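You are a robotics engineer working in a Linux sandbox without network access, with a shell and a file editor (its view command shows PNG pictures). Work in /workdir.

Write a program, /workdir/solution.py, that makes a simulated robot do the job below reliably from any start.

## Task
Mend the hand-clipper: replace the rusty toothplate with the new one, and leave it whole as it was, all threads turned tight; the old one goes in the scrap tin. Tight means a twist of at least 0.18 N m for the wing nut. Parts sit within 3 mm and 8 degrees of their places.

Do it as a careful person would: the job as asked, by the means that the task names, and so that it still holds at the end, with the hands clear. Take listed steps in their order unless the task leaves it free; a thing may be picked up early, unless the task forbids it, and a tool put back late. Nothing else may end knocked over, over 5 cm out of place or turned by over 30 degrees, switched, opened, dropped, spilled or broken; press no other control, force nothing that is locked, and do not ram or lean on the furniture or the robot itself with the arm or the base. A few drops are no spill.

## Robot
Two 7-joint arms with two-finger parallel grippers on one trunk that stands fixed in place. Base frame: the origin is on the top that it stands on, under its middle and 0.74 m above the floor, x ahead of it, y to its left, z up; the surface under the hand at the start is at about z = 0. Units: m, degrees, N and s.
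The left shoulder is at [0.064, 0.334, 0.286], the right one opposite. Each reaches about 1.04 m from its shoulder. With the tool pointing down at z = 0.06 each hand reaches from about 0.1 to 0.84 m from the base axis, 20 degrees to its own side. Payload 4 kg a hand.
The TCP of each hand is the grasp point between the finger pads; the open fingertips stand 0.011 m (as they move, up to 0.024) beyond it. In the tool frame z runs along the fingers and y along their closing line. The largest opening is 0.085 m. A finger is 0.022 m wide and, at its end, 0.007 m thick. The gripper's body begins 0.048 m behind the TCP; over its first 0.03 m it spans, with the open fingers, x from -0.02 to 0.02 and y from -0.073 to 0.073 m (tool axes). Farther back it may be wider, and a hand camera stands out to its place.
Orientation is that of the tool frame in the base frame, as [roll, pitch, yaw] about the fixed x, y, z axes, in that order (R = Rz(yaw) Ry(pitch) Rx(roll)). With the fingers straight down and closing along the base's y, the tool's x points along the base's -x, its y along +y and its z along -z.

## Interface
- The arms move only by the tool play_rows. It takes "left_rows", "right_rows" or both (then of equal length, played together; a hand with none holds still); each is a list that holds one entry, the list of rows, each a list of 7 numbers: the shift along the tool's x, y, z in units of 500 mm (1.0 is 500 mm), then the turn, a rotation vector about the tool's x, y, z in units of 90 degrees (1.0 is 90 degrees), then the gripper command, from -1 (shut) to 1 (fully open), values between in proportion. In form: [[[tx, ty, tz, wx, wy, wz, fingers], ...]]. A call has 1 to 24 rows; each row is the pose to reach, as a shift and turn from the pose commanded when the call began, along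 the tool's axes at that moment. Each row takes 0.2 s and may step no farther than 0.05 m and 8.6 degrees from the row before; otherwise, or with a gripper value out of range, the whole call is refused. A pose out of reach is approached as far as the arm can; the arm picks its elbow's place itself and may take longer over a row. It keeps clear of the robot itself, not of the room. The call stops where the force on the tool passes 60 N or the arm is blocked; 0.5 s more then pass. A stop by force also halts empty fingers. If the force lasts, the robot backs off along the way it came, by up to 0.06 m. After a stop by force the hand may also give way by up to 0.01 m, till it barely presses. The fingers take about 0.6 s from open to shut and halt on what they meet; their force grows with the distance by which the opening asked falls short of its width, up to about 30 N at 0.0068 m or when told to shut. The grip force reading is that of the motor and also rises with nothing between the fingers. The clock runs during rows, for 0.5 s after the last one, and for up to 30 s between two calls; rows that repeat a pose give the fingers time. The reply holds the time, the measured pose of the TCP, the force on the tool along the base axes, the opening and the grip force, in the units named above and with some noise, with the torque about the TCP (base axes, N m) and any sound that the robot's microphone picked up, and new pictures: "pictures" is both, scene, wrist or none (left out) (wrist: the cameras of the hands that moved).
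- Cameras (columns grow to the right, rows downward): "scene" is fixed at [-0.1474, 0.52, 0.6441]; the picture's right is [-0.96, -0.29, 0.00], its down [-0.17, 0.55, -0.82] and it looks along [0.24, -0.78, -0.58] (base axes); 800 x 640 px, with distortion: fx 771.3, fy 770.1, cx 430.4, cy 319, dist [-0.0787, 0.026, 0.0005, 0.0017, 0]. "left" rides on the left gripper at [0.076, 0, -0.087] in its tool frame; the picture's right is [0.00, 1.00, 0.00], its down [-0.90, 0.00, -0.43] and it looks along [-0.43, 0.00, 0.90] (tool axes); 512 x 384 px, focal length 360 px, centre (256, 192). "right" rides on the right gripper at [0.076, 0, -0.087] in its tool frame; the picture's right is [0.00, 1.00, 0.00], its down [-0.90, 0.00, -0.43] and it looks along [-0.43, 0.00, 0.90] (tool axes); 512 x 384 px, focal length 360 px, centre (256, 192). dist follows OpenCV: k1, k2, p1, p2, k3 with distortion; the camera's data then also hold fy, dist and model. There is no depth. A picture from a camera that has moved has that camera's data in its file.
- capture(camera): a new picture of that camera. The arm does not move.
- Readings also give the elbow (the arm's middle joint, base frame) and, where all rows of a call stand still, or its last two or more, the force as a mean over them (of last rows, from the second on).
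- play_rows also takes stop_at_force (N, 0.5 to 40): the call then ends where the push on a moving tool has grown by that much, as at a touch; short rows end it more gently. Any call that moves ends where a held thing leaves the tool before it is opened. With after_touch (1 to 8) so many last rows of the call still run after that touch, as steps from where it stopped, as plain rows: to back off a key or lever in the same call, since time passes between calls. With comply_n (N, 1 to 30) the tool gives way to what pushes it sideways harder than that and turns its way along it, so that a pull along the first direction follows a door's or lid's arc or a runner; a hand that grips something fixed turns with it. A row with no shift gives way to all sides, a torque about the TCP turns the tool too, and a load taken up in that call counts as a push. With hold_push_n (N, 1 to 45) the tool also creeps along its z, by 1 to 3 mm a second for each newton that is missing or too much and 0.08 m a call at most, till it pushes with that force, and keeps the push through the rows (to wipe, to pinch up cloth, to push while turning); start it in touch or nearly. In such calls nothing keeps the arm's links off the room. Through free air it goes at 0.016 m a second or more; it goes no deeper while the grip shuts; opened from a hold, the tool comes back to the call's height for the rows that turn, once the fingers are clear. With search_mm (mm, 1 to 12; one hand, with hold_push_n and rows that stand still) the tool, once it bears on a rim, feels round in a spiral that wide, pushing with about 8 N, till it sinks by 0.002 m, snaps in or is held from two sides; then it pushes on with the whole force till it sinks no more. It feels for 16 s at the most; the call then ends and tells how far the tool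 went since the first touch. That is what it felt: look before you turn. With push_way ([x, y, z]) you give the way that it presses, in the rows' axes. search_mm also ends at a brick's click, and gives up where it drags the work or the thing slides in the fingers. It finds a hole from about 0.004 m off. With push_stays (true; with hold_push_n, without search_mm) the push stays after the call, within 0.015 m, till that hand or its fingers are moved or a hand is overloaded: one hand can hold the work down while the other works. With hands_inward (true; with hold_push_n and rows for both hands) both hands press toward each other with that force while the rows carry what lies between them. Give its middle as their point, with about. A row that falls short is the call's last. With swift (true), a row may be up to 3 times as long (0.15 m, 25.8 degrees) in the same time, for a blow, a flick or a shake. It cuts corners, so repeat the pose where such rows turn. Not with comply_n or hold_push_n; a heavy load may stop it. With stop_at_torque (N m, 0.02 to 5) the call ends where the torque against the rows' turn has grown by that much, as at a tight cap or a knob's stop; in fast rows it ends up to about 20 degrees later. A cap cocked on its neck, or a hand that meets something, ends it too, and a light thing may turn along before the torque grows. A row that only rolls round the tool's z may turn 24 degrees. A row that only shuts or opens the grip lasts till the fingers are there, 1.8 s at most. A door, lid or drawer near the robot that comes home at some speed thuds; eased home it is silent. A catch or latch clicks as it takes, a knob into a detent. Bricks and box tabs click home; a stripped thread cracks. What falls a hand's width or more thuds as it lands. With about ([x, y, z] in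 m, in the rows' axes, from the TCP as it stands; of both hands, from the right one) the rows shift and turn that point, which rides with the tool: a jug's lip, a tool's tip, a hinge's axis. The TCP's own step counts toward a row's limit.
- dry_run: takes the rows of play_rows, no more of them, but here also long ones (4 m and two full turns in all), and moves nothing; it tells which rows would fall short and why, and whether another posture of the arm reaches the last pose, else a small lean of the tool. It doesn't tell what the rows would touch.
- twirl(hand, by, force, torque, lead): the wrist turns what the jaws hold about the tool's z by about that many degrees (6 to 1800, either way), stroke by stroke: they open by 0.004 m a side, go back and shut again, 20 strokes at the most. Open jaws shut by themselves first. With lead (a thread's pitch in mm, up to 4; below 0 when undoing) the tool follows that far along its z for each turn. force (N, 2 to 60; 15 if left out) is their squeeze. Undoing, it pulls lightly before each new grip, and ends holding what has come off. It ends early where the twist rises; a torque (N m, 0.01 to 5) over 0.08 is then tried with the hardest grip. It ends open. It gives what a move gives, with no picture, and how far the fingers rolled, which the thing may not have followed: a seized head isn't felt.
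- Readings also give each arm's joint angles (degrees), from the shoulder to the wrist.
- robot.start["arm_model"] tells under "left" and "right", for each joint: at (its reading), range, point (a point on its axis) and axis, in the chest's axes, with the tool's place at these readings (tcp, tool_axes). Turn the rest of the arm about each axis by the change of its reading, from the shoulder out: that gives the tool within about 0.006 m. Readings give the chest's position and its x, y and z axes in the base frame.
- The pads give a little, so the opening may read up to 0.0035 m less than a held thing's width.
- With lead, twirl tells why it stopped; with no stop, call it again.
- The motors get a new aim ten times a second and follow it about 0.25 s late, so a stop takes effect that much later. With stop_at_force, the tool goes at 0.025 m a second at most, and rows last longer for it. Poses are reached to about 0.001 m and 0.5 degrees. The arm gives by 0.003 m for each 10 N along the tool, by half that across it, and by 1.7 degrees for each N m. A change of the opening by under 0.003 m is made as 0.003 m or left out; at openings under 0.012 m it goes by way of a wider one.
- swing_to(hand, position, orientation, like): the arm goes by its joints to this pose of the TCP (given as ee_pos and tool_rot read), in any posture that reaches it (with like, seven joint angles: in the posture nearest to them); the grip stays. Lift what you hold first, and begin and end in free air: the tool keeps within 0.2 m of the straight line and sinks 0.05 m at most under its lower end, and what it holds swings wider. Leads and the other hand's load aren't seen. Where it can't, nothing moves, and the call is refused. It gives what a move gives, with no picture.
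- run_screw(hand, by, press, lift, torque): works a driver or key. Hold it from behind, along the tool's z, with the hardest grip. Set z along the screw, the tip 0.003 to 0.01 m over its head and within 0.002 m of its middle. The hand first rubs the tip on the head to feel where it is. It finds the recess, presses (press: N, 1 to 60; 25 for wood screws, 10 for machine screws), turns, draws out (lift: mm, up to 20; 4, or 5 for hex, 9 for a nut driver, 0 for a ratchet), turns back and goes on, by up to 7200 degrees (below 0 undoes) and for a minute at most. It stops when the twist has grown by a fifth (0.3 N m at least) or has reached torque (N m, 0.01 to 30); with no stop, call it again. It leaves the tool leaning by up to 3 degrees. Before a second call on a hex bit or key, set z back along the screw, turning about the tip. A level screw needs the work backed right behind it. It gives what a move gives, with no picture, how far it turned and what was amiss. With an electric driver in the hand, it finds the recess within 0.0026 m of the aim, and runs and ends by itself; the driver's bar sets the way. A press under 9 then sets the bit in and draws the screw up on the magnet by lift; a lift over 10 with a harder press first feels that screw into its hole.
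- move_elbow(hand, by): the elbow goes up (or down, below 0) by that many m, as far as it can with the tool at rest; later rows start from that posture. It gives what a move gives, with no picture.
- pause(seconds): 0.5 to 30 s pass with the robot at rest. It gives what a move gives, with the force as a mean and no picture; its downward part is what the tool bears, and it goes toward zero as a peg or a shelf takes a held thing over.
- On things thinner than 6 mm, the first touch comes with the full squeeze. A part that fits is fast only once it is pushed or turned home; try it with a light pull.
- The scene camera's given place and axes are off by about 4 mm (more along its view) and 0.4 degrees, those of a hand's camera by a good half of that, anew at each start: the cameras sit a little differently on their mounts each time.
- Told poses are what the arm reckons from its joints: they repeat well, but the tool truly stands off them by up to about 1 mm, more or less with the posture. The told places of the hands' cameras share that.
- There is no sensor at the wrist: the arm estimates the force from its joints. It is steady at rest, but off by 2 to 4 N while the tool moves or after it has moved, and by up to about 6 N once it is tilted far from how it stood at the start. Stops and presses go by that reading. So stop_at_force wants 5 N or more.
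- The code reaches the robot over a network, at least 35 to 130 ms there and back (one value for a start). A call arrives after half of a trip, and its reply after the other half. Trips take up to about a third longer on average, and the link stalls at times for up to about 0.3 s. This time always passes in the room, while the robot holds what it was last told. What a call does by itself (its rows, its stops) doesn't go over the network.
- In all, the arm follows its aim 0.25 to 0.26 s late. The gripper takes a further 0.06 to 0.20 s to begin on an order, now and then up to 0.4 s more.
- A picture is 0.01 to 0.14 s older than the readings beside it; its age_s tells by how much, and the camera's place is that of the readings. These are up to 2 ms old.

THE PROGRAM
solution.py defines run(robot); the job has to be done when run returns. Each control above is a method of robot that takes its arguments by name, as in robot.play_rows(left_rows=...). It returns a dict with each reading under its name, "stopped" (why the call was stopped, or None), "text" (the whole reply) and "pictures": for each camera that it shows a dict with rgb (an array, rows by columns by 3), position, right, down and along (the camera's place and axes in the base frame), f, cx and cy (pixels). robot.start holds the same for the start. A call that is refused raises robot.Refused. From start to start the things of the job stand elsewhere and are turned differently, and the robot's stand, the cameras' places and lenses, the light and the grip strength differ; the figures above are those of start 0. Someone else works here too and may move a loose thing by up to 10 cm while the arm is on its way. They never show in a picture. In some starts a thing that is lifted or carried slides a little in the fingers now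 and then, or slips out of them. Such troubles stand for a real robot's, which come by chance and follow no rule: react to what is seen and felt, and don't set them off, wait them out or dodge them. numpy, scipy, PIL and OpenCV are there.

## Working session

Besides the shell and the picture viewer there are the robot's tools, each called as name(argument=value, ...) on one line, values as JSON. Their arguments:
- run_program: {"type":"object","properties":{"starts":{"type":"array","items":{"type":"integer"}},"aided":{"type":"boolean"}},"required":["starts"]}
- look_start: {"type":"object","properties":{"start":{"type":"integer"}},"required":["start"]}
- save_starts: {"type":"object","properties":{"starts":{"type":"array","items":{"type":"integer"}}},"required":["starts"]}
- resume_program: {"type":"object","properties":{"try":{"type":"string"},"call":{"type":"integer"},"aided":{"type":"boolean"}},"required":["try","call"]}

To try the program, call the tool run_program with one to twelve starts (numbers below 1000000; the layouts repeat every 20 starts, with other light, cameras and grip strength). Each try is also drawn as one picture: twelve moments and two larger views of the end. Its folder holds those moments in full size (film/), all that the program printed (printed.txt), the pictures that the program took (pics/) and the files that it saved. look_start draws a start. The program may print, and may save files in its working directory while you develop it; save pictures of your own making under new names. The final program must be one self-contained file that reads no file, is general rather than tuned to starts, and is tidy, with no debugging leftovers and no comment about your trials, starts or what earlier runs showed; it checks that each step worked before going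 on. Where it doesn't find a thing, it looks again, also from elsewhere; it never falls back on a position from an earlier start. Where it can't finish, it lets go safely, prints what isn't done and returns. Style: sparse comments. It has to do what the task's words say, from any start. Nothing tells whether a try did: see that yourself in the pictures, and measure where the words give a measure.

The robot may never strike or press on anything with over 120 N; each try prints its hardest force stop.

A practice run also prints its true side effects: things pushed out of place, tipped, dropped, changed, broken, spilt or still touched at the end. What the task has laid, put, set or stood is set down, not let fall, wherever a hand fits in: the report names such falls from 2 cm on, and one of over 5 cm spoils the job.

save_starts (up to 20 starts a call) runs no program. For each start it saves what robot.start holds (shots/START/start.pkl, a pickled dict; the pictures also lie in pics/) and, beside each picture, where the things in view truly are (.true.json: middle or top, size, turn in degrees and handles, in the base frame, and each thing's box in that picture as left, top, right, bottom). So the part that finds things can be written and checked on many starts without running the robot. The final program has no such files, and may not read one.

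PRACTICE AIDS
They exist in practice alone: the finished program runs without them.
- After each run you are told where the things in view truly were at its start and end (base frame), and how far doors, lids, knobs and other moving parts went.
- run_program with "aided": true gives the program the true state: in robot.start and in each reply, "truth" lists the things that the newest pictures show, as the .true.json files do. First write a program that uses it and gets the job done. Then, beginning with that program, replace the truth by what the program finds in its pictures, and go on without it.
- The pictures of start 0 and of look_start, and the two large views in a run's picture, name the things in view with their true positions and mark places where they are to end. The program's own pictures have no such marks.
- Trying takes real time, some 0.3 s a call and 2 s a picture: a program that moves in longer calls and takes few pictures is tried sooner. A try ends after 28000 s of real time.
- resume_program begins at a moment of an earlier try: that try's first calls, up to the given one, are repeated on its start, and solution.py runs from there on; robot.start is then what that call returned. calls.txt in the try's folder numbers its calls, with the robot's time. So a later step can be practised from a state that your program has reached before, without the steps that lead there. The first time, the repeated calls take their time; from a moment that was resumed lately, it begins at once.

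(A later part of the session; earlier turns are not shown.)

View /tmp/m0.png

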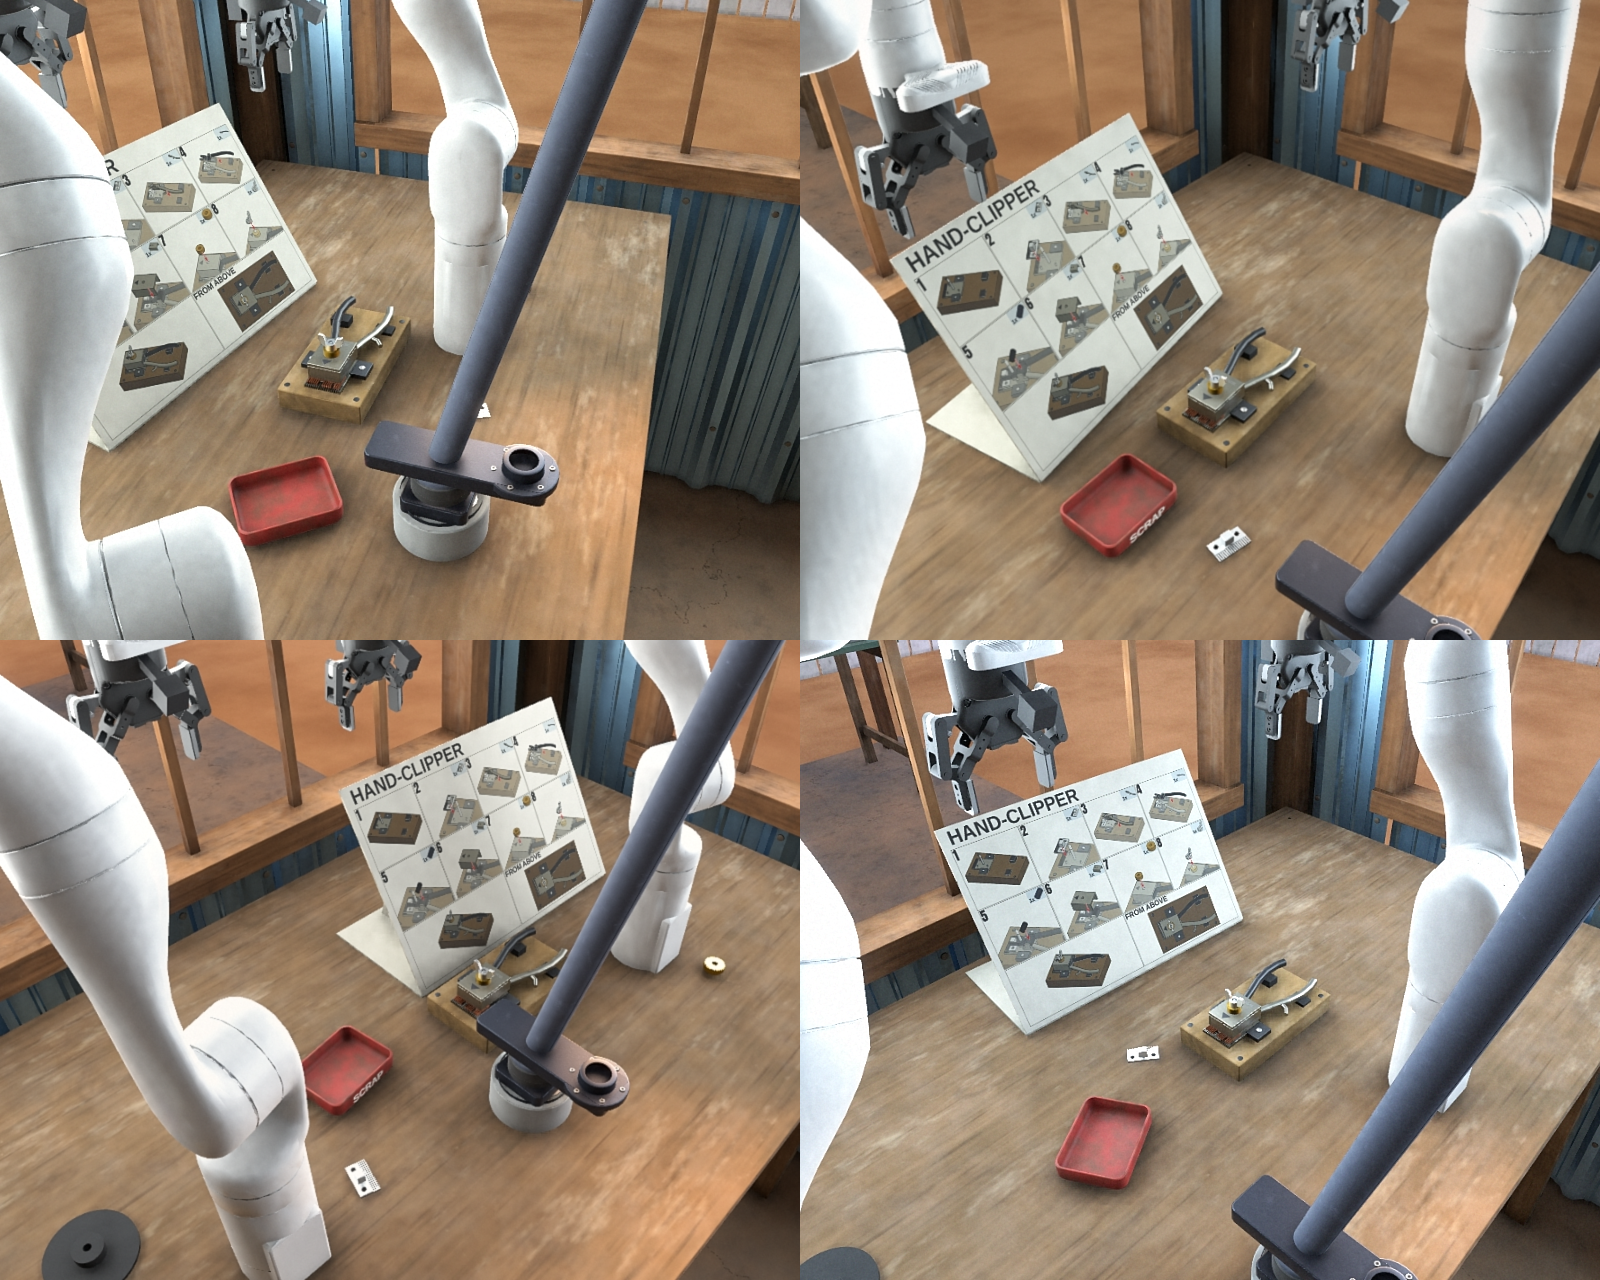

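View /tmp/m1.png

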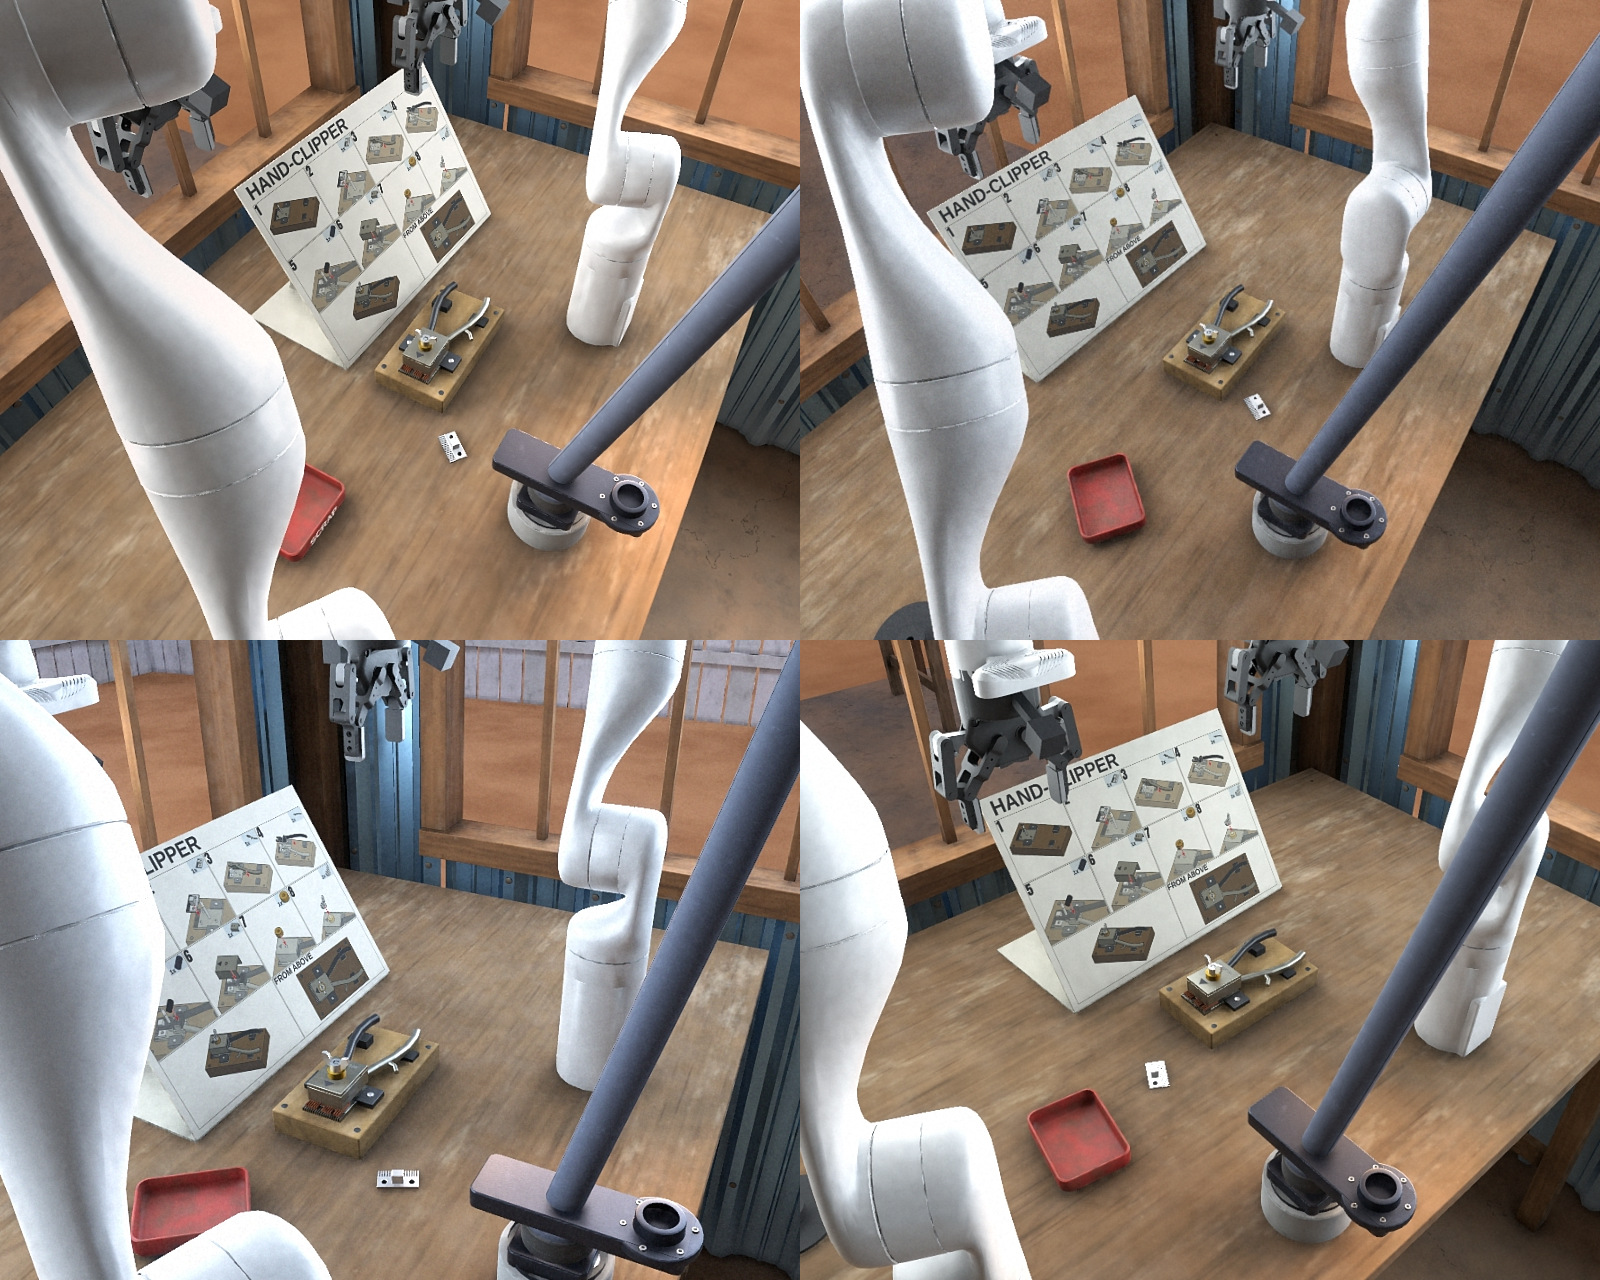

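View /tmp/m2.png

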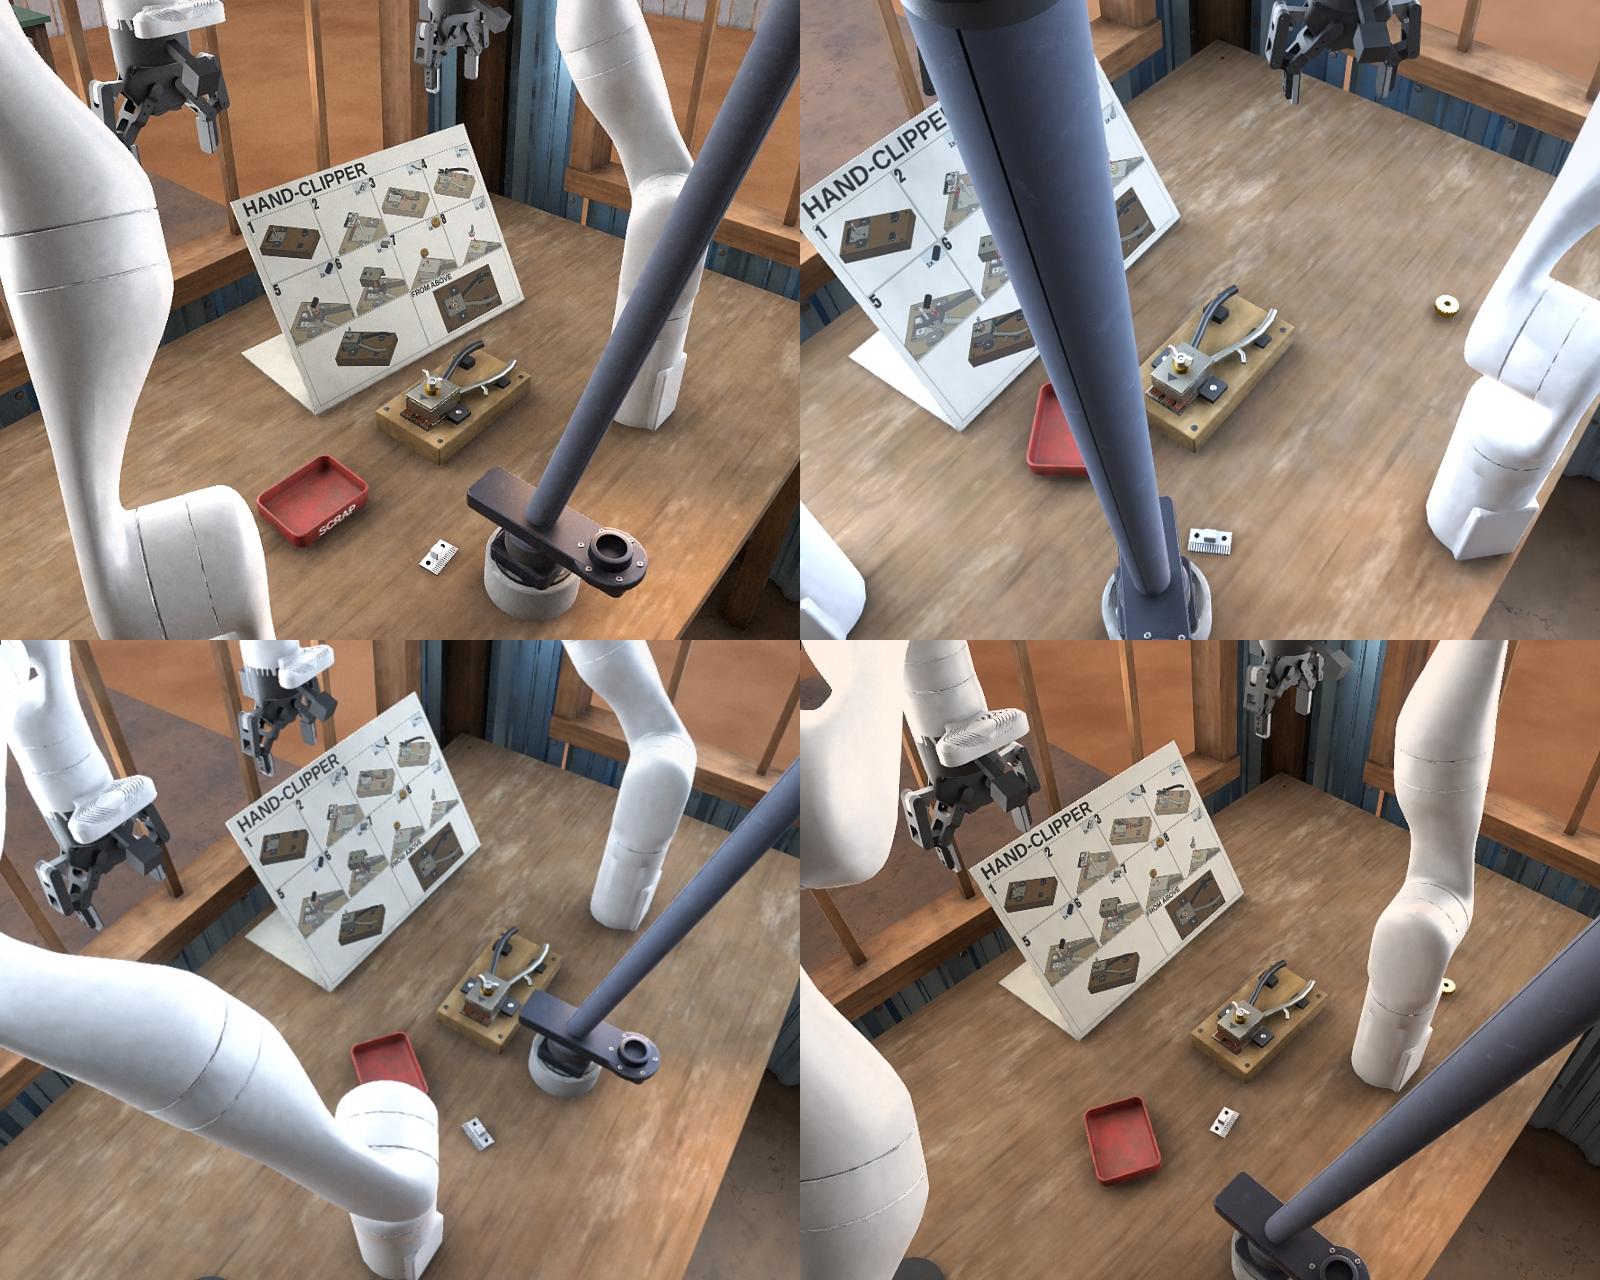

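View /tmp/m3.png

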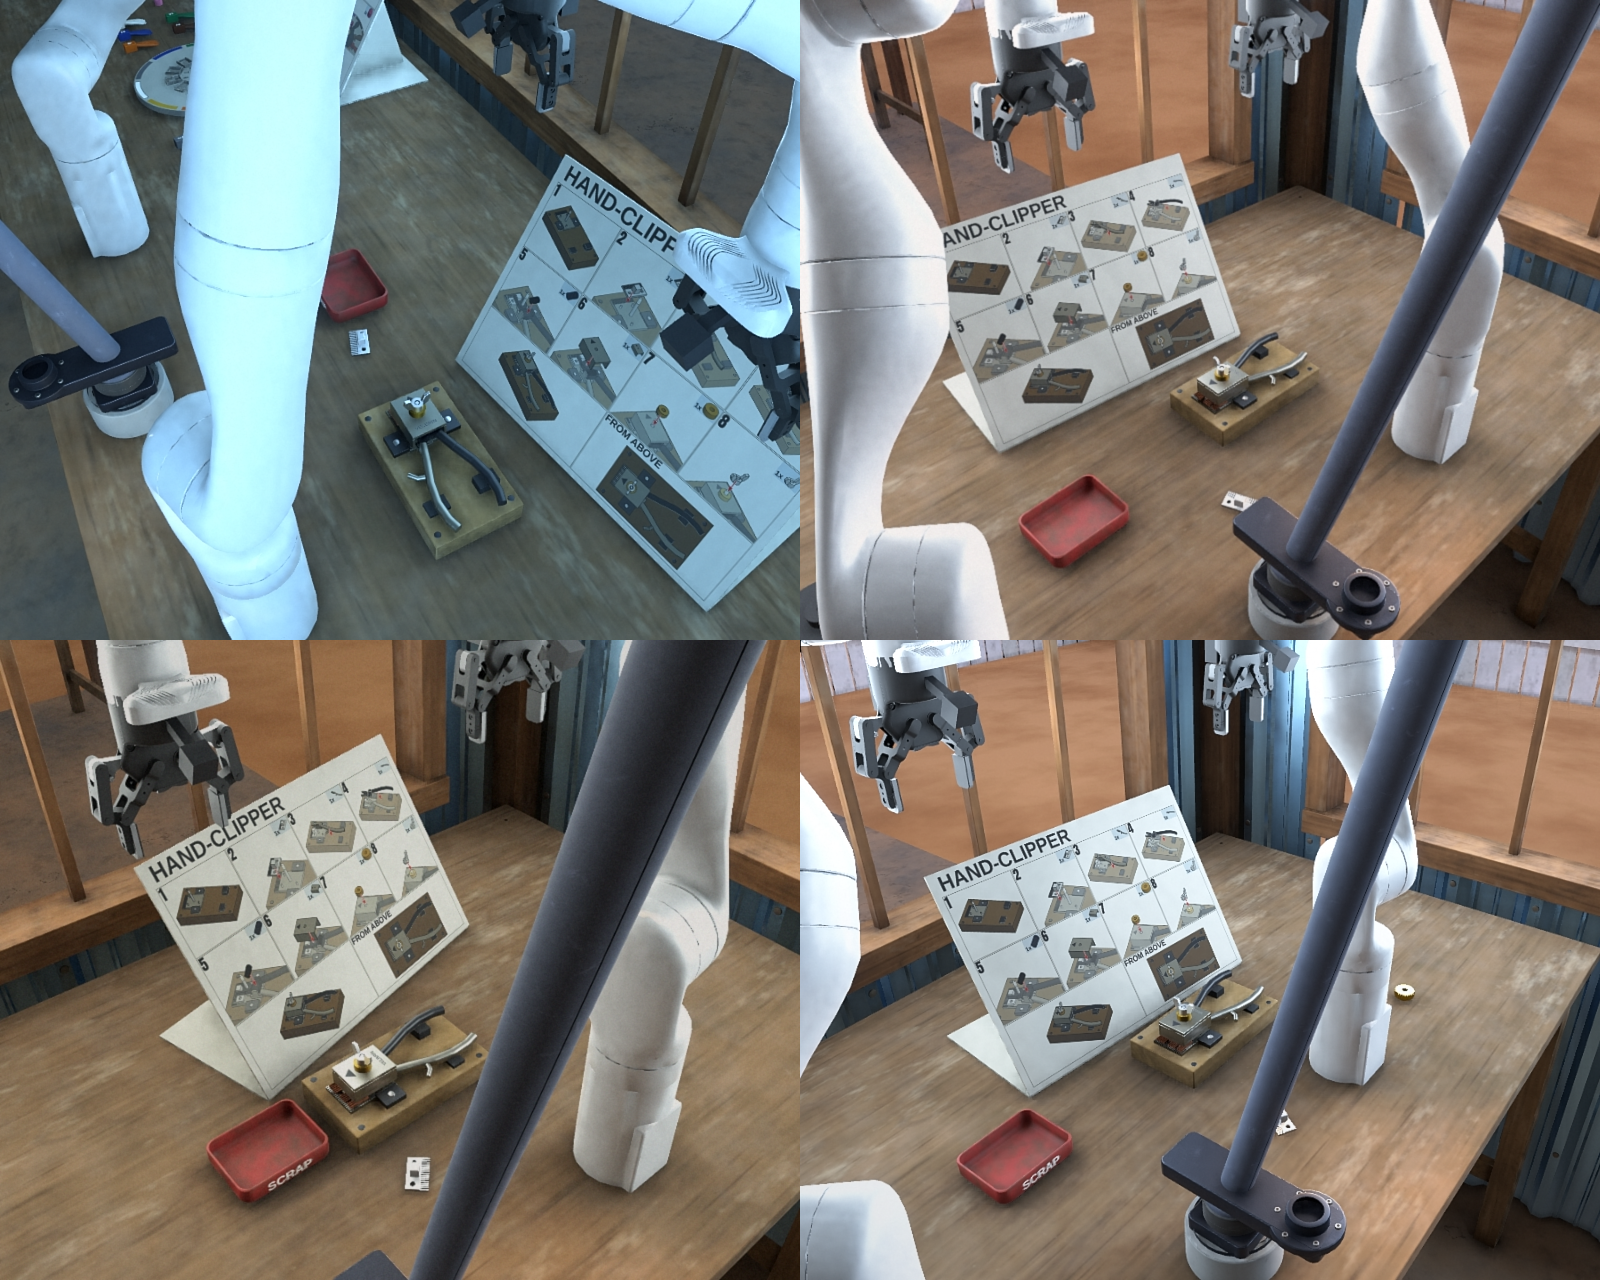

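View /tmp/m4.png

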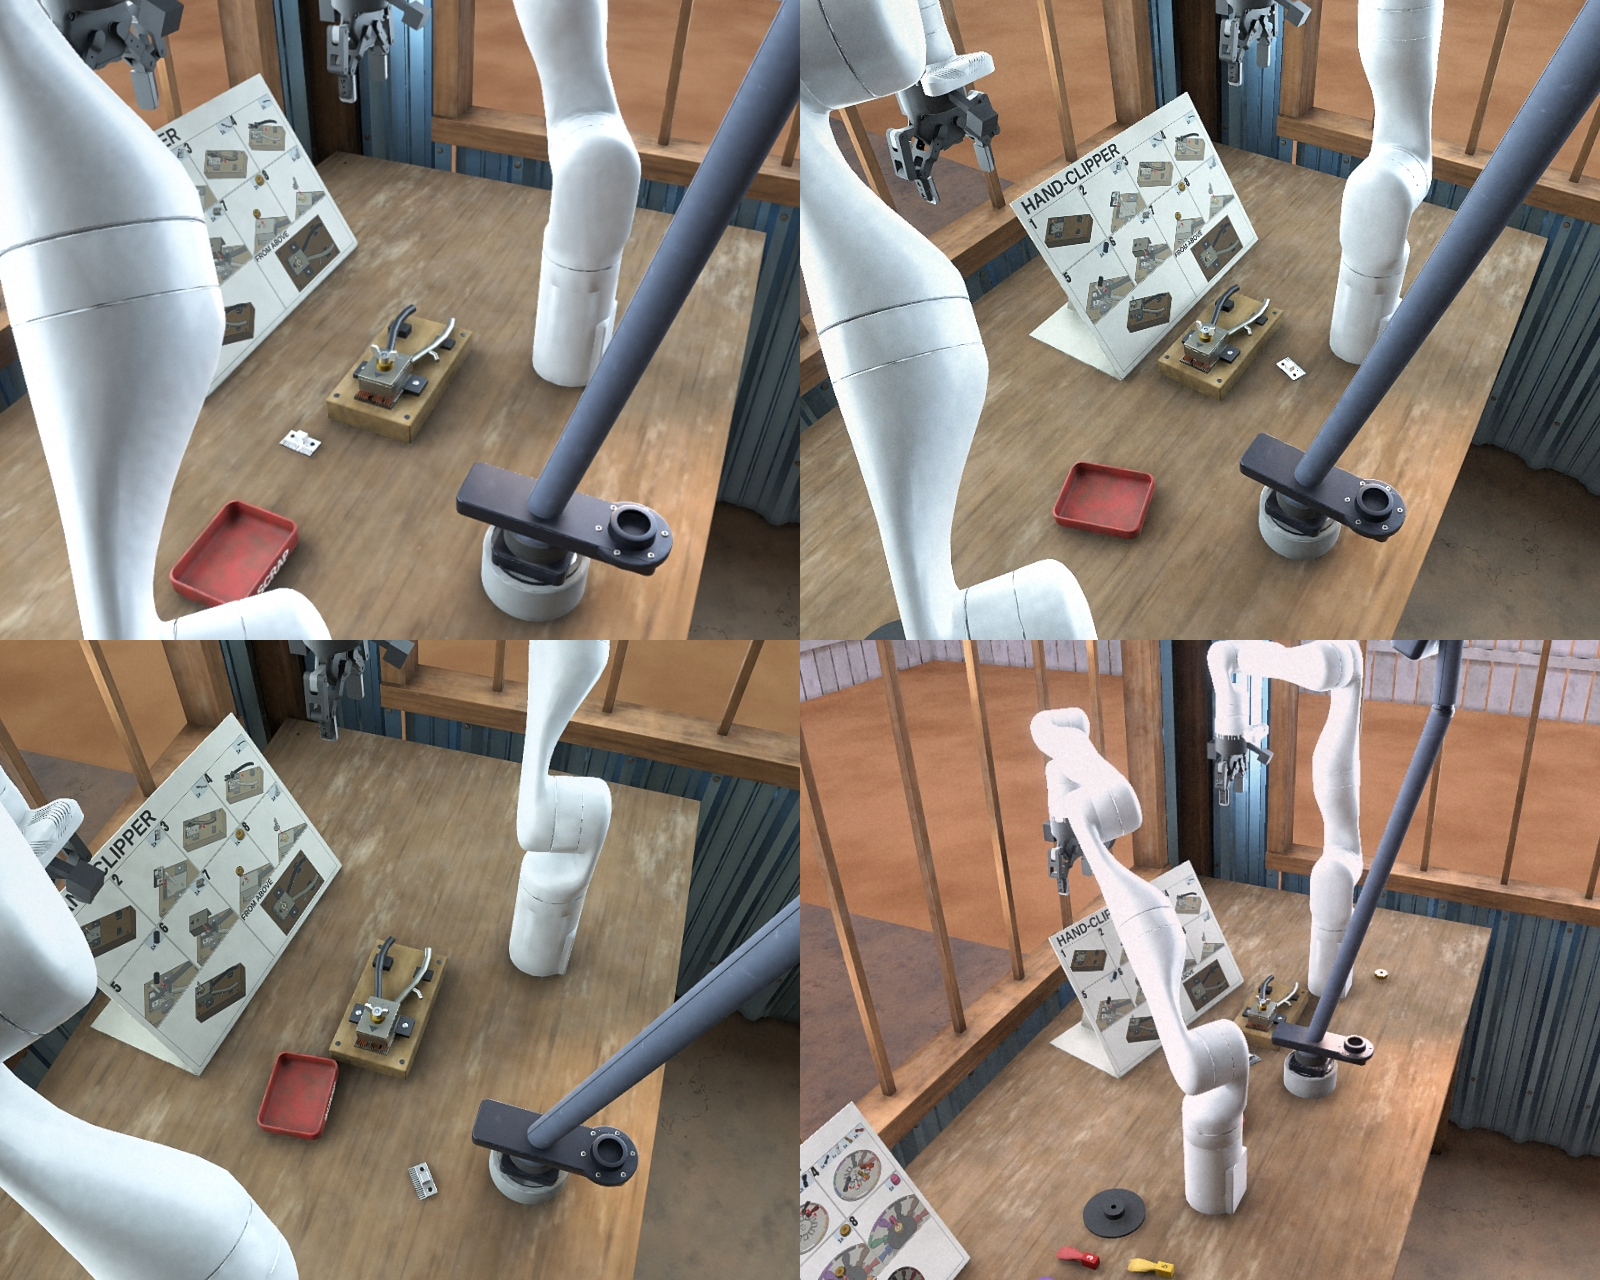

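```bash
mkdir -p /workdir/dev && cd /workdir/dev && cat > base0.py <<'EOF'
import pickle, time
import numpy as np
import cv2
from scipy.spatial.transform import Rotation as Rot

def Rz(d): return Rot.from_euler('z', d, degrees=True).as_matrix()
def Ry(d): return Rot.from_euler('y', d, degrees=True).as_matrix()
def Rx(d): return Rot.from_euler('x', d, degrees=True).as_matrix()
DOWN = np.diag([-1., 1., -1.])
def down(yaw, tilt=0.0):
    return Rz(yaw) @ DOWN @ Ry(-tilt)
CAM = np.array([0.076, 0, -0.087])

class Arm:
    def __init__(s, robot, side):
        s.robot, s.side = robot, side
        s.read(robot.start)
        s.cp, s.cR = s.p.copy(), s.R.copy()
        s.g = float(np.clip(s.w / 0.085 * 2 - 1, -1, 1))
    def read(s, r):
        s.r = r
        s.p = np.array(r[s.side + '_ee_pos'], float)
        s.R = Rot.from_euler('xyz', r[s.side + '_tool_rot'], degrees=True).as_matrix()
        s.w = r[s.side + '_gripper_width']
        s.F = np.array(r[s.side + '_contact_force'], float)
        s.q = np.array(r[s.side + '_joint angles'], float)
    def sync(s, r):
        s.read(r); s.cp, s.cR = s.p.copy(), s.R.copy()
    def play(s, poses, **kw):
        for i in range(0, len(poses), 24):
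            part = poses[i:i + 24]
            rows = [[*(s.cR.T @ (p - s.cp) / 0.5), *(Rot.from_matrix(s.cR.T @ R).as_rotvec(degrees=True) / 90), g] for p, R, g in part]
            rows = [[float(v) for v in r] for r in rows]
            r = s.robot.play_rows(**{s.side + '_rows': [rows]}, **kw)
            s.read(r)
            s.g = part[-1][2]
            if r['stopped']:
                print('STOP', r['stopped'])
                s.cp, s.cR = s.p.copy(), s.R.copy()
                return r
            s.cp, s.cR = part[-1][0].copy(), part[-1][1].copy()
        return r
    def go(s, p=None, R=None, w=None, step=0.04, astep=8.0, hold=0, **kw):
        p = s.cp if p is None else np.array(p, float)
        R = s.cR if R is None else R
        g = s.g if w is None else float(np.clip(w / 0.085 * 2 - 1, -1, 1))
        rv = Rot.from_matrix(s.cR.T @ R).as_rotvec(degrees=True)
        n = int(max(1, np.ceil(np.linalg.norm(p - s.cp) / step), np.ceil(np.linalg.norm(rv) / astep)))
        poses = [(s.cp + (p - s.cp) * k / n, s.cR @ Rot.from_rotvec(rv * k / n, degrees=True).as_matrix(), g) for k in range(1, n + 1)]
        poses += [poses[-1]] * hold
        return s.play(poses, **kw)
    def snap(s, name=None):
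        r = s.robot.capture(camera=s.side)
        pic = r['pictures'][s.side]
        if name:
            pickle.dump(dict(pic=pic, p=s.p, R=s.R, w=s.w, truth=r.get('truth')), open(name + '.pkl', 'wb'))
        return pic
    def look(s, target, yaw, dist, off=25.5):
        R = down(yaw, off - 25.5)
        along = R @ np.array([-0.4305, 0, 0.9026])
        return np.array(target) - along * dist - R @ CAM, R
    def show(s, tag=''):
        print(tag, 'p', s.p.round(4), 'err', ((s.p - s.cp) * 1000).round(1), 'aerr', Rot.from_matrix(s.R @ s.cR.T).as_rotvec(degrees=True).round(2), 'w', s.w, 'F', s.F, 'q', s.q, 't', s.r['t'])

def thing(r, name):
    tr = r['truth']
    if isinstance(tr, dict): tr = tr.get('things', tr)
    for t in tr:
        if t['name'] == name and 'centre' in t: return t
EOF
cat > e1.py <<'EOF'
def run(robot):
    L, R = Arm(robot, 'left'), Arm(robot, 'right')
    print(robot.start['truth'])
    L.go([0.35, -0.1, 0.38]); L.show()
    lf = thing(robot.start, 'clipper leaflet'); c = np.array(lf['centre']); yaw = lf['yaw'] + 90
    for i, (dy, dz) in enumerate([(0.11, 0.05), (-0.1, 0.05), (-0.1, -0.03), (0.11, -0.03)]):
        p, Rm = L.look(c + Rz(yaw) @ np.array([dz * 0.6, dy, dz]), yaw, 0.19, 55)
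        r = L.go(p, Rm, hold=1); L.show(); print(r['text'])
        L.snap(f'leaf{i}')
    L.go([0.3, -0.1, 0.3], down(0))
    n = np.array(thing(robot.start, 'head cover')['centre'])
    for i, (yaw, off, d, dy) in enumerate([(0, 5, 0.24, -0.04), (0, 25.5, 0.17, 0), (-45, 45, 0.17, 0), (-90, 55, 0.17, 0), (-90, 10, 0.17, 0), (45, 45, 0.17, -0.01), (0, 55, 0.17, -0.03)]):
        p, Rm = L.look(n + [0, dy, 0], yaw, d, off)
        L.go(L.cp + [0, 0, 0.03])
        L.go(p + [0, 0, 0.03], Rm)
        r = L.go(p, Rm, hold=1); L.show()
        L.snap(f'clip{i}')
EOF
cat base0.py e1.py > ../solution.py
```

```text
(no output)
```

run_program(starts=[3], aided=true)

```text
start 3: the program ran to its end; ended at 43 s after 38 calls; force stops 0; side effects: none; picture: runs/002_start3/film.png
truly, at the start (base frame, m): new toothplate middle [0.363, -0.113, 0.007], turned -128.0 degrees; thumb handle middle [0.272, -0.279, 0.044], turned 0.0 degrees; finger lever middle [0.303, -0.274, 0.047], turned 0.0 degrees; head cover middle [0.29, -0.216, 0.051], turned 0.0 degrees; brass washer middle [0.29, -0.215, 0.066], turned 0.0 degrees; wing nut middle [0.29, -0.215, 0.079], turned 0.0 degrees; rusty toothplate middle [0.29, -0.193, 0.042], turned 0.0 degrees; scrap tin top [0.279, 0.019, 0.004], turned 121.0 degrees; clipper leaflet middle [0.591, -0.24, 0.133], turned -94.0 degrees; scrap tin middle [0.279, 0.019, 0.012], turned 121.0 degrees
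truly, at the end (base frame, m): new toothplate middle [0.363, -0.113, 0.007], turned -128.0 degrees; thumb handle middle [0.272, -0.279, 0.044], turned 0.0 degrees; finger lever middle [0.303, -0.274, 0.047], turned 0.0 degrees; head cover middle [0.29, -0.216, 0.051], turned 0.0 degrees; brass washer middle [0.29, -0.215, 0.066], turned 0.0 degrees; wing nut middle [0.29, -0.215, 0.079], turned 0.0 degrees; rusty toothplate middle [0.29, -0.193, 0.042], turned 0.0 degrees; scrap tin top [0.279, 0.019, 0.004], turned 121.0 degrees; scrap tin middle [0.279, 0.019, 0.012], turned 121.0 degrees; clipper leaflet middle [0.591, -0.24, 0.133], turned -94.0 degrees
right_ee_pos: [0.4407, -0.5026, 0.3392]
right_tool_rot: [-179.9, 0.1, -180.0]
right_contact_force: [0.0, -0.1, 0.0]
right_ft_torque: [0.01, 0.01, -0.01]
right_gripper_width: 0.0852
right_gripper_force: 0.0
right_joint angles: [5.2, 16.4, 40.7, 84.5, -10.7, 82.9, -144.3]
right_elbow: [0.1832, -0.326, 0.6879]
left joints allow a turn about the tool's z of: [70.0, -310.0]
chest position: [0.0001, 0.0, 0.2858]
chest axes: [[1.0, 0.0, 0.0], [0.0, 1.0, 0.0], [0.0, 0.0, 1.0]]
 p [ 0.5379 -0.0667  0.1724] err [ 3.7 59.1 -1.3] aerr [-0.28 -0.28  0.05] w 0.0852 F [ 1.3 -0.2  0.7] q [ 50.5  36.2   1.3  89.7  34.2  37.3 109.8] t 10.2
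t: 10.2
left_ee_pos: [0.5379, -0.0667, 0.1724]
left_tool_rot: [-179.7, 29.8, 176.2]
left_contact_force: [1.3, -0.2, 0.7]
left_ft_torque: [-0.19, 0.14, 0.04]
left_gripper_width: 0.0852
left_gripper_force: 0.0
left_joint angles: [50.5, 36.2, 1.3, 89.7, 34.2, 37.3, 109.8]
left_elbow: [0.2221, 0.1421, 0.6247]
right_ee_pos: [0.4407, -0.5025, 0.3393]
right_tool_rot: [-179.9, 0.1, -180.0]
right_contact_force: [0.0, 0.0, -0.3]
right_ft_torque: [0.0, 0.01, -0.01]
right_gripper_width: 0.0852
right_gripper_force: 0.0
right_joint angles: [5.2, 16.4, 40.7, 84.5, -10.7, 82.9, -144.3]
right_elbow: [0.1832, -0.326, 0.6879]
left joints allow a turn about the tool's z of: [80.0, -360.0]
chest position: [0.0001, 0.0, 0.2858]
chest axes: [[1.0, 0.0001, 0.0], [-0.0001, 1.0, 0.0], [0.0, 0.0, 1.0]]
 p [ 0.3132 -0.1966  0.1795] err [ 3.4 59.4 -2.5] aerr [-0.28 -0.3  -0.1 ] w 0.0852 F [ 1.1 -1.1 -1.9] q [ 48.6  53.4 -18.1  51.2  -3.2  86.6 119.7] t 17.3
 p [ 0.2974 -0.1562  0.1147] err [ 4.6 59.8 -2.7] aerr [-0.3 -0.2 -0.1] w 0.0852 F [ 0.7 -0.2 -0.3] q [ 58.1  42.2 -10.1  82.4   8.2  55.8 109.9] t 20.5
 p [ 0.2803 -0.1428  0.1122] err [ 4.1 59.4 -2.4] aerr [-0.34  0.06 -0.3 ] w 0.0852 F [ 0.9 -0.4  0. ] q [ 62.2  32.4 -10.4 107.8  32.6  25.5 127.4] t 24.6
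 p [ 0.2936 -0.1261  0.1079] err [ 3.6 59.6 -2.3] aerr [-0.3  -0.09 -0.15] w 0.0852 F [1.6 0.3 0.9] q [ 20.4  41.2 -46.6 116.2  57.5  13.  163.4] t 28.5
 p [ 0.294  -0.1766  0.1123] err [ 4.  59.9 -2. ] aerr [-0.3  -0.39 -0.11] w 0.0852 F [2.6 0.2 0.2] q [ 47.3  67.5 -62.5  56.8  54.7  96.7 174.1] t 32.5
 p [ 0.2805 -0.18    0.1126] err [ 4.3 59.8 -2. ] aerr [-0.41 -0.13 -0.23] w 0.0852 F [ 1.  -0.4  1.3] q [ 60.2  54.9 -33.9  67.6  42.8  80.7  36.8] t 38.7
 p [ 0.2638 -0.1864  0.1075] err [ 4.1 59.6 -2.7] aerr [-0.17 -0.   -0.1 ] w 0.0852 F [ 1.  -0.9  1.4] q [ 63.2  49.5 -36.7  89.   64.4  67.7  53.6] t 42.5
```

```bash
cd /workdir; ls runs/002_start3 runs/002_start3/*/; head -c 5000 runs/002_start3/printed.txt; cat runs/002_start3/calls.txt | cut -c1-200 | head -12
```

```text
runs/002_start3:
calls.txt
clip0.pkl
clip1.pkl
clip2.pkl
clip3.pkl
clip4.pkl
clip5.pkl
clip6.pkl
film
film.png
leaf0.pkl
leaf1.pkl
leaf2.pkl
leaf3.pkl
pics
printed.txt
solution.py

runs/002_start3/film/:
00_0s.png
01_6s.png
02_6s.png
03_12s.png
04_17s.png
05_17s.png
06_24s.png
07_24s.png
08_29s.png
09_38s.png
10_38s.png
11_43s.png

runs/002_start3/pics/:
000_left.json
000_left.png
000_right.json
000_right.png
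000_scene.json
000_scene.png
003_left.json
003_left.png
006_left.json
006_left.png
008_left.json
008_left.png
010_left.json
010_left.png
016_left.json
016_left.png
021_left.json
021_left.png
026_left.json
026_left.png
030_left.json
030_left.png
035_left.json
035_left.png
040_left.json
040_left.png
044_left.json
044_left.png
[{'name': 'new toothplate', 'centre': [0.363, -0.113, 0.007], 'size': [0.042, 0.024, 0.015], 'yaw': -128.0, 'tilt': 0, 'foot_top_z': [0.0, 0.015]}, {'name': 'thumb handle', 'centre': [0.272, -0.279, 0.044], 'size': [0.054, 0.154, 0.017], 'yaw': 0.0, 'tilt': 0, 'foot_top_z': [0.035, 0.052]}, {'name': 'finger lever', 'centre': [0.303, -0.274, 0.047], 'size': [0.051, 0.162, 0.01], 'yaw': 0.0, 'tilt': 0, 'foot_top_z': [0.041, 0.052]}, {'name': 'head cover', 'centre': [0.29, -0.216, 0.051], 'size': [0.043, 0.057, 0.022], 'yaw': 0.0, 'tilt': 0, 'foot_top_z': [0.04, 0.062]}, {'name': 'brass washer', 'centre': [0.29, -0.215, 0.066], 'size': [0.02, 0.02, 0.008], 'yaw': 0.0, 'tilt': 0, 'foot_top_z': [0.062, 0.07]}, {'name': 'wing nut', 'centre': [0.29, -0.215, 0.079], 'size': [0.034, 0.014, 0.019], 'yaw': 0.0, 'tilt': 0, 'foot_top_z': [0.07, 0.089]}, {'name': 'rusty toothplate', 'centre': [0.29, -0.193, 0.042], 'size': [0.042, 0.024, 0.015], 'yaw': 0.0, 'tilt': 0, 'foot_top_z': [0.035, 0.05]}, {'name': 'scrap tin', 'top': [0.279, 0.019, 0.004], 'size': [0.1, 0.076], 'yaw': 121.0}, {'name': 'clipper leaflet', 'centre': [0.591, -0.24, 0.133], 'size': [0.42, 0.193, 0.265], 'yaw': -94.0, 'tilt': 0, 'foot_top_z': [0.0, 0.265]}, {'name': 'scrap tin', 'centre': [0.279, 0.019, 0.012], 'size': [0.11, 0.085, 0.024], 'yaw': 121.0, 'tilt': 0, 'foot_top_z': [0.0, 0.024]}]
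 p [ 0.3492 -0.0997  0.3799] err [-0.8  0.3 -0.1] aerr [ 0.1 -0.2  0.1] w 0.0852 F [-0.2 -0.9  0.1] q [ 48.3  30.2 -16.1  53.7   8.3  97.  118.7] t 1.4
 p [ 0.5821 -0.1288  0.2535] err [ 0.   0.3 -0.2] aerr [0.02 0.3  0.2 ] w 0.0852 F [ 0.5 -0.4  1.2] q [ 47.6  41.6  -5.7  62.8  29.6  58.3 120.7] t 3.8
t: 3.8
left_ee_pos: [0.5821, -0.1288, 0.2535]
left_tool_rot: [-180.0, 29.2, 176.2]
left_contact_force: [0.5, -0.4, 1.2]
left_ft_torque: [-0.18, 0.15, -0.04]
left_gripper_width: 0.0852
left_gripper_force: 0.1
left_joint angles: [47.6, 41.6, -5.7, 62.8, 29.6, 58.3, 120.7]
left_elbow: [0.252, 0.128, 0.6011]
right_ee_pos: [0.4407, -0.5026, 0.3393]
right_tool_rot: [-179.9, 0.1, -180.0]
right_contact_force: [0.0, 0.0, 0.0]
right_ft_torque: [0.0, 0.01, -0.01]
right_gripper_width: 0.0852
right_gripper_force: 0.1
right_joint angles: [5.2, 16.4, 40.7, 84.5, -10.7, 82.9, -144.3]
right_elbow: [0.1832, -0.326, 0.6879]
left joints allow a turn about the tool's z of: [60.0, -340.0]
chest position: [0.0001, 0.0, 0.2858]
chest axes: [[1.0, 0.0, 0.0], [0.0, 1.0, 0.0], [0.0, 0.0, 1.0]]
 p [ 0.5707 -0.2797  0.2529] err [ 3.3 58.9 -0.8] aerr [-0.2  -0.39  0.  ] w 0.0852 F [-0.4 -1.1  0.2] q [ 59.   70.4  -2.6   2.4  26.6  89.  128.3] t 6.2
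t: 6.2
left_ee_pos: [0.5707, -0.2797, 0.2529]
left_tool_rot: [-179.8, 29.9, 176.1]
left_contact_force: [-0.4, -1.1, 0.2]
left_ft_torque: [-0.03, 0.0, 0.05]
left_gripper_width: 0.0852
left_gripper_force: 0.1
left_joint angles: [59.0, 70.4, -2.6, 2.4, 26.6, 89.0, 128.3]
left_elbow: [0.2689, -0.0071, 0.428]
left hand out of reach, approached as far as the arm can: row 5 (row 5: joint 4 at its end (1 is at the shoulder); short by 0.025 m and 0.0 degrees)
right_ee_pos: [0.4406, -0.5027, 0.3392]
right_tool_rot: [-179.9, 0.1, -180.0]
right_contact_force: [0.0, -0.1, 0.0]
right_ft_torque: [0.02, 0.01, -0.01]
right_gripper_width: 0.0852
right_gripper_force: 0.0
right_joint angles: [5.2, 16.4, 40.7, 84.5, -10.7, 82.9, -144.3]
right_elbow: [0.1832, -0.326, 0.6879]
left joints allow a turn about the tool's z of: [40.0, -300.0]
chest position: [0.0001, 0.0, 0.2858]
chest axes: [[1.0, 0.0, 0.0], [0.0, 1.0, 0.0], [0.0, 0.0, 1.0]]
 p [ 0.5227 -0.2758  0.1733] err [ 3.2 59.4 -0.4] aerr [-0.2  -0.39  0.  ] w 0.0852 F [ 0.6 -1.   0.8] q [ 62.   59.2  -1.5  41.8  29.2  65.2 112.2] t 8.1
t: 8.1
left_ee_pos: [0.5227, -0.2758, 0.1733]
left_tool_rot: [-179.8, 29.9, 176.1]
left_contact_force: [0.6, -1.0, 0.8]
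left_ft_torque: [-0.01, 0.07, -0.01]
left_gripper_width: 0.0852
left_gripper_force: 0.0
left_joint angles: [62.0, 59.2, -1.5, 41.8, 29.2, 65.2, 112.2]
left_elbow: [0.2352, 0.0141, 0.5021]
right_ee_pos: [0.4407, -0.5026, 0.3392]
right_tool_rot: [-179.9, 0.1, -180.0]
right_contact_force: [0.0, -0.1, 0.0]
right_ft_torque: [0.01, 0.01, -0.01]
right_gripper_width: 0.0852
right_gripper_force: 0.0
right_joint angles: [5.2, 16.4, 40.7, 84.5, -10.7, 82.9, -144.3]
right_elbow: [0.1832, -0.326, 0.6879]
left joints allow a turn about the tool's z of: [70.0, -310.0]
chest position: [0.0001, 0.0, 0.2858]
chest axes: [[1.0, 0.0, 0.0], [0.0, 1.0, 0.0], [0.0, 0.0, 1.0]]
 p [ 0.5379 -0.0667  0.1724] err [ 3.7 59.1 -1.3] aerr [-0.28 -0.28  0.05] w 0.0852 F [ 1.3 -0.2  0.7] q [ 50.5  36.2   1.3  89.7  34.2  37.3 109.8] t 10.2
t: 10.2
left_ee_pos: [0.5379, -0.0667, 0.1724]
left_tool_rot: [-179.7, 29.8, 176.2]
left_contact_force: [1.3, -0.2, 0.7]
left_ft_torque: [-0.19, 0.14, 0.04]
left_gripper_width: 0.0852
left_gripper_force: 0.0
left_joint angles: [50.5, 36.2, 1.3, 89.7, 34.2, 37.3, 109.8]
left_elbow: [0.2221, 0.1421, 0.6247]
right_ee_pos: [0.4407, -0.5025, 0.3393]
right_tool_rot: [-179.1 1.4 s play_rows
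2 3.8 s play_rows
3 3.9 s capture
4 6.2 s play_rows
5 6.3 s capture
6 8.1 s play_rows
7 8.2 s capture
8 10.2 s play_rows
9 10.3 s capture
10 12.4 s play_rows
11 13.2 s play_rows
12 15.5 s play_rows
```

```bash
cd /workdir; cat > dev/mont.py <<'EOF'
import sys, pickle, numpy as np, cv2
def load(f):
    if f.endswith('.pkl'): return pickle.load(open(f,'rb'))['pic']['rgb'][..., ::-1].copy()
    return cv2.imread(f)
out, cols, sc = sys.argv[1], int(sys.argv[2]), float(sys.argv[3])
ims = []
for f in sys.argv[4:]:
    crop = None
    if '@' in f: f, c = f.split('@'); crop = [int(v) for v in c.split(',')]
    im = load(f)
    if crop: im = im[crop[1]:crop[3], crop[0]:crop[2]]
    im = cv2.resize(im, None, fx=sc, fy=sc, interpolation=cv2.INTER_CUBIC if sc > 1 else cv2.INTER_AREA)
    cv2.putText(im, '/'.join(f.split('/')[-2:])[-28:], (3, 12), 0, 0.4, (0, 255, 255), 1)
    ims.append(im)
h = max(i.shape[0] for i in ims); w = max(i.shape[1] for i in ims)
rows = (len(ims) + cols - 1) // cols
M = np.zeros((rows * h, cols * w, 3), np.uint8)
for k, im in enumerate(ims): M[k // cols * h:k // cols * h + im.shape[0], k % cols * w:k % cols * w + im.shape[1]] = im
cv2.imwrite(out, M)
EOF
python3 dev/mont.py /tmp/a.png 2 1.7 runs/002_start3/leaf{0,1,3,2}.pkl; python3 dev/mont.py /tmp/b.png 3 1.2 runs/002_start3/clip?.pkl
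```

```text
(no output)
```

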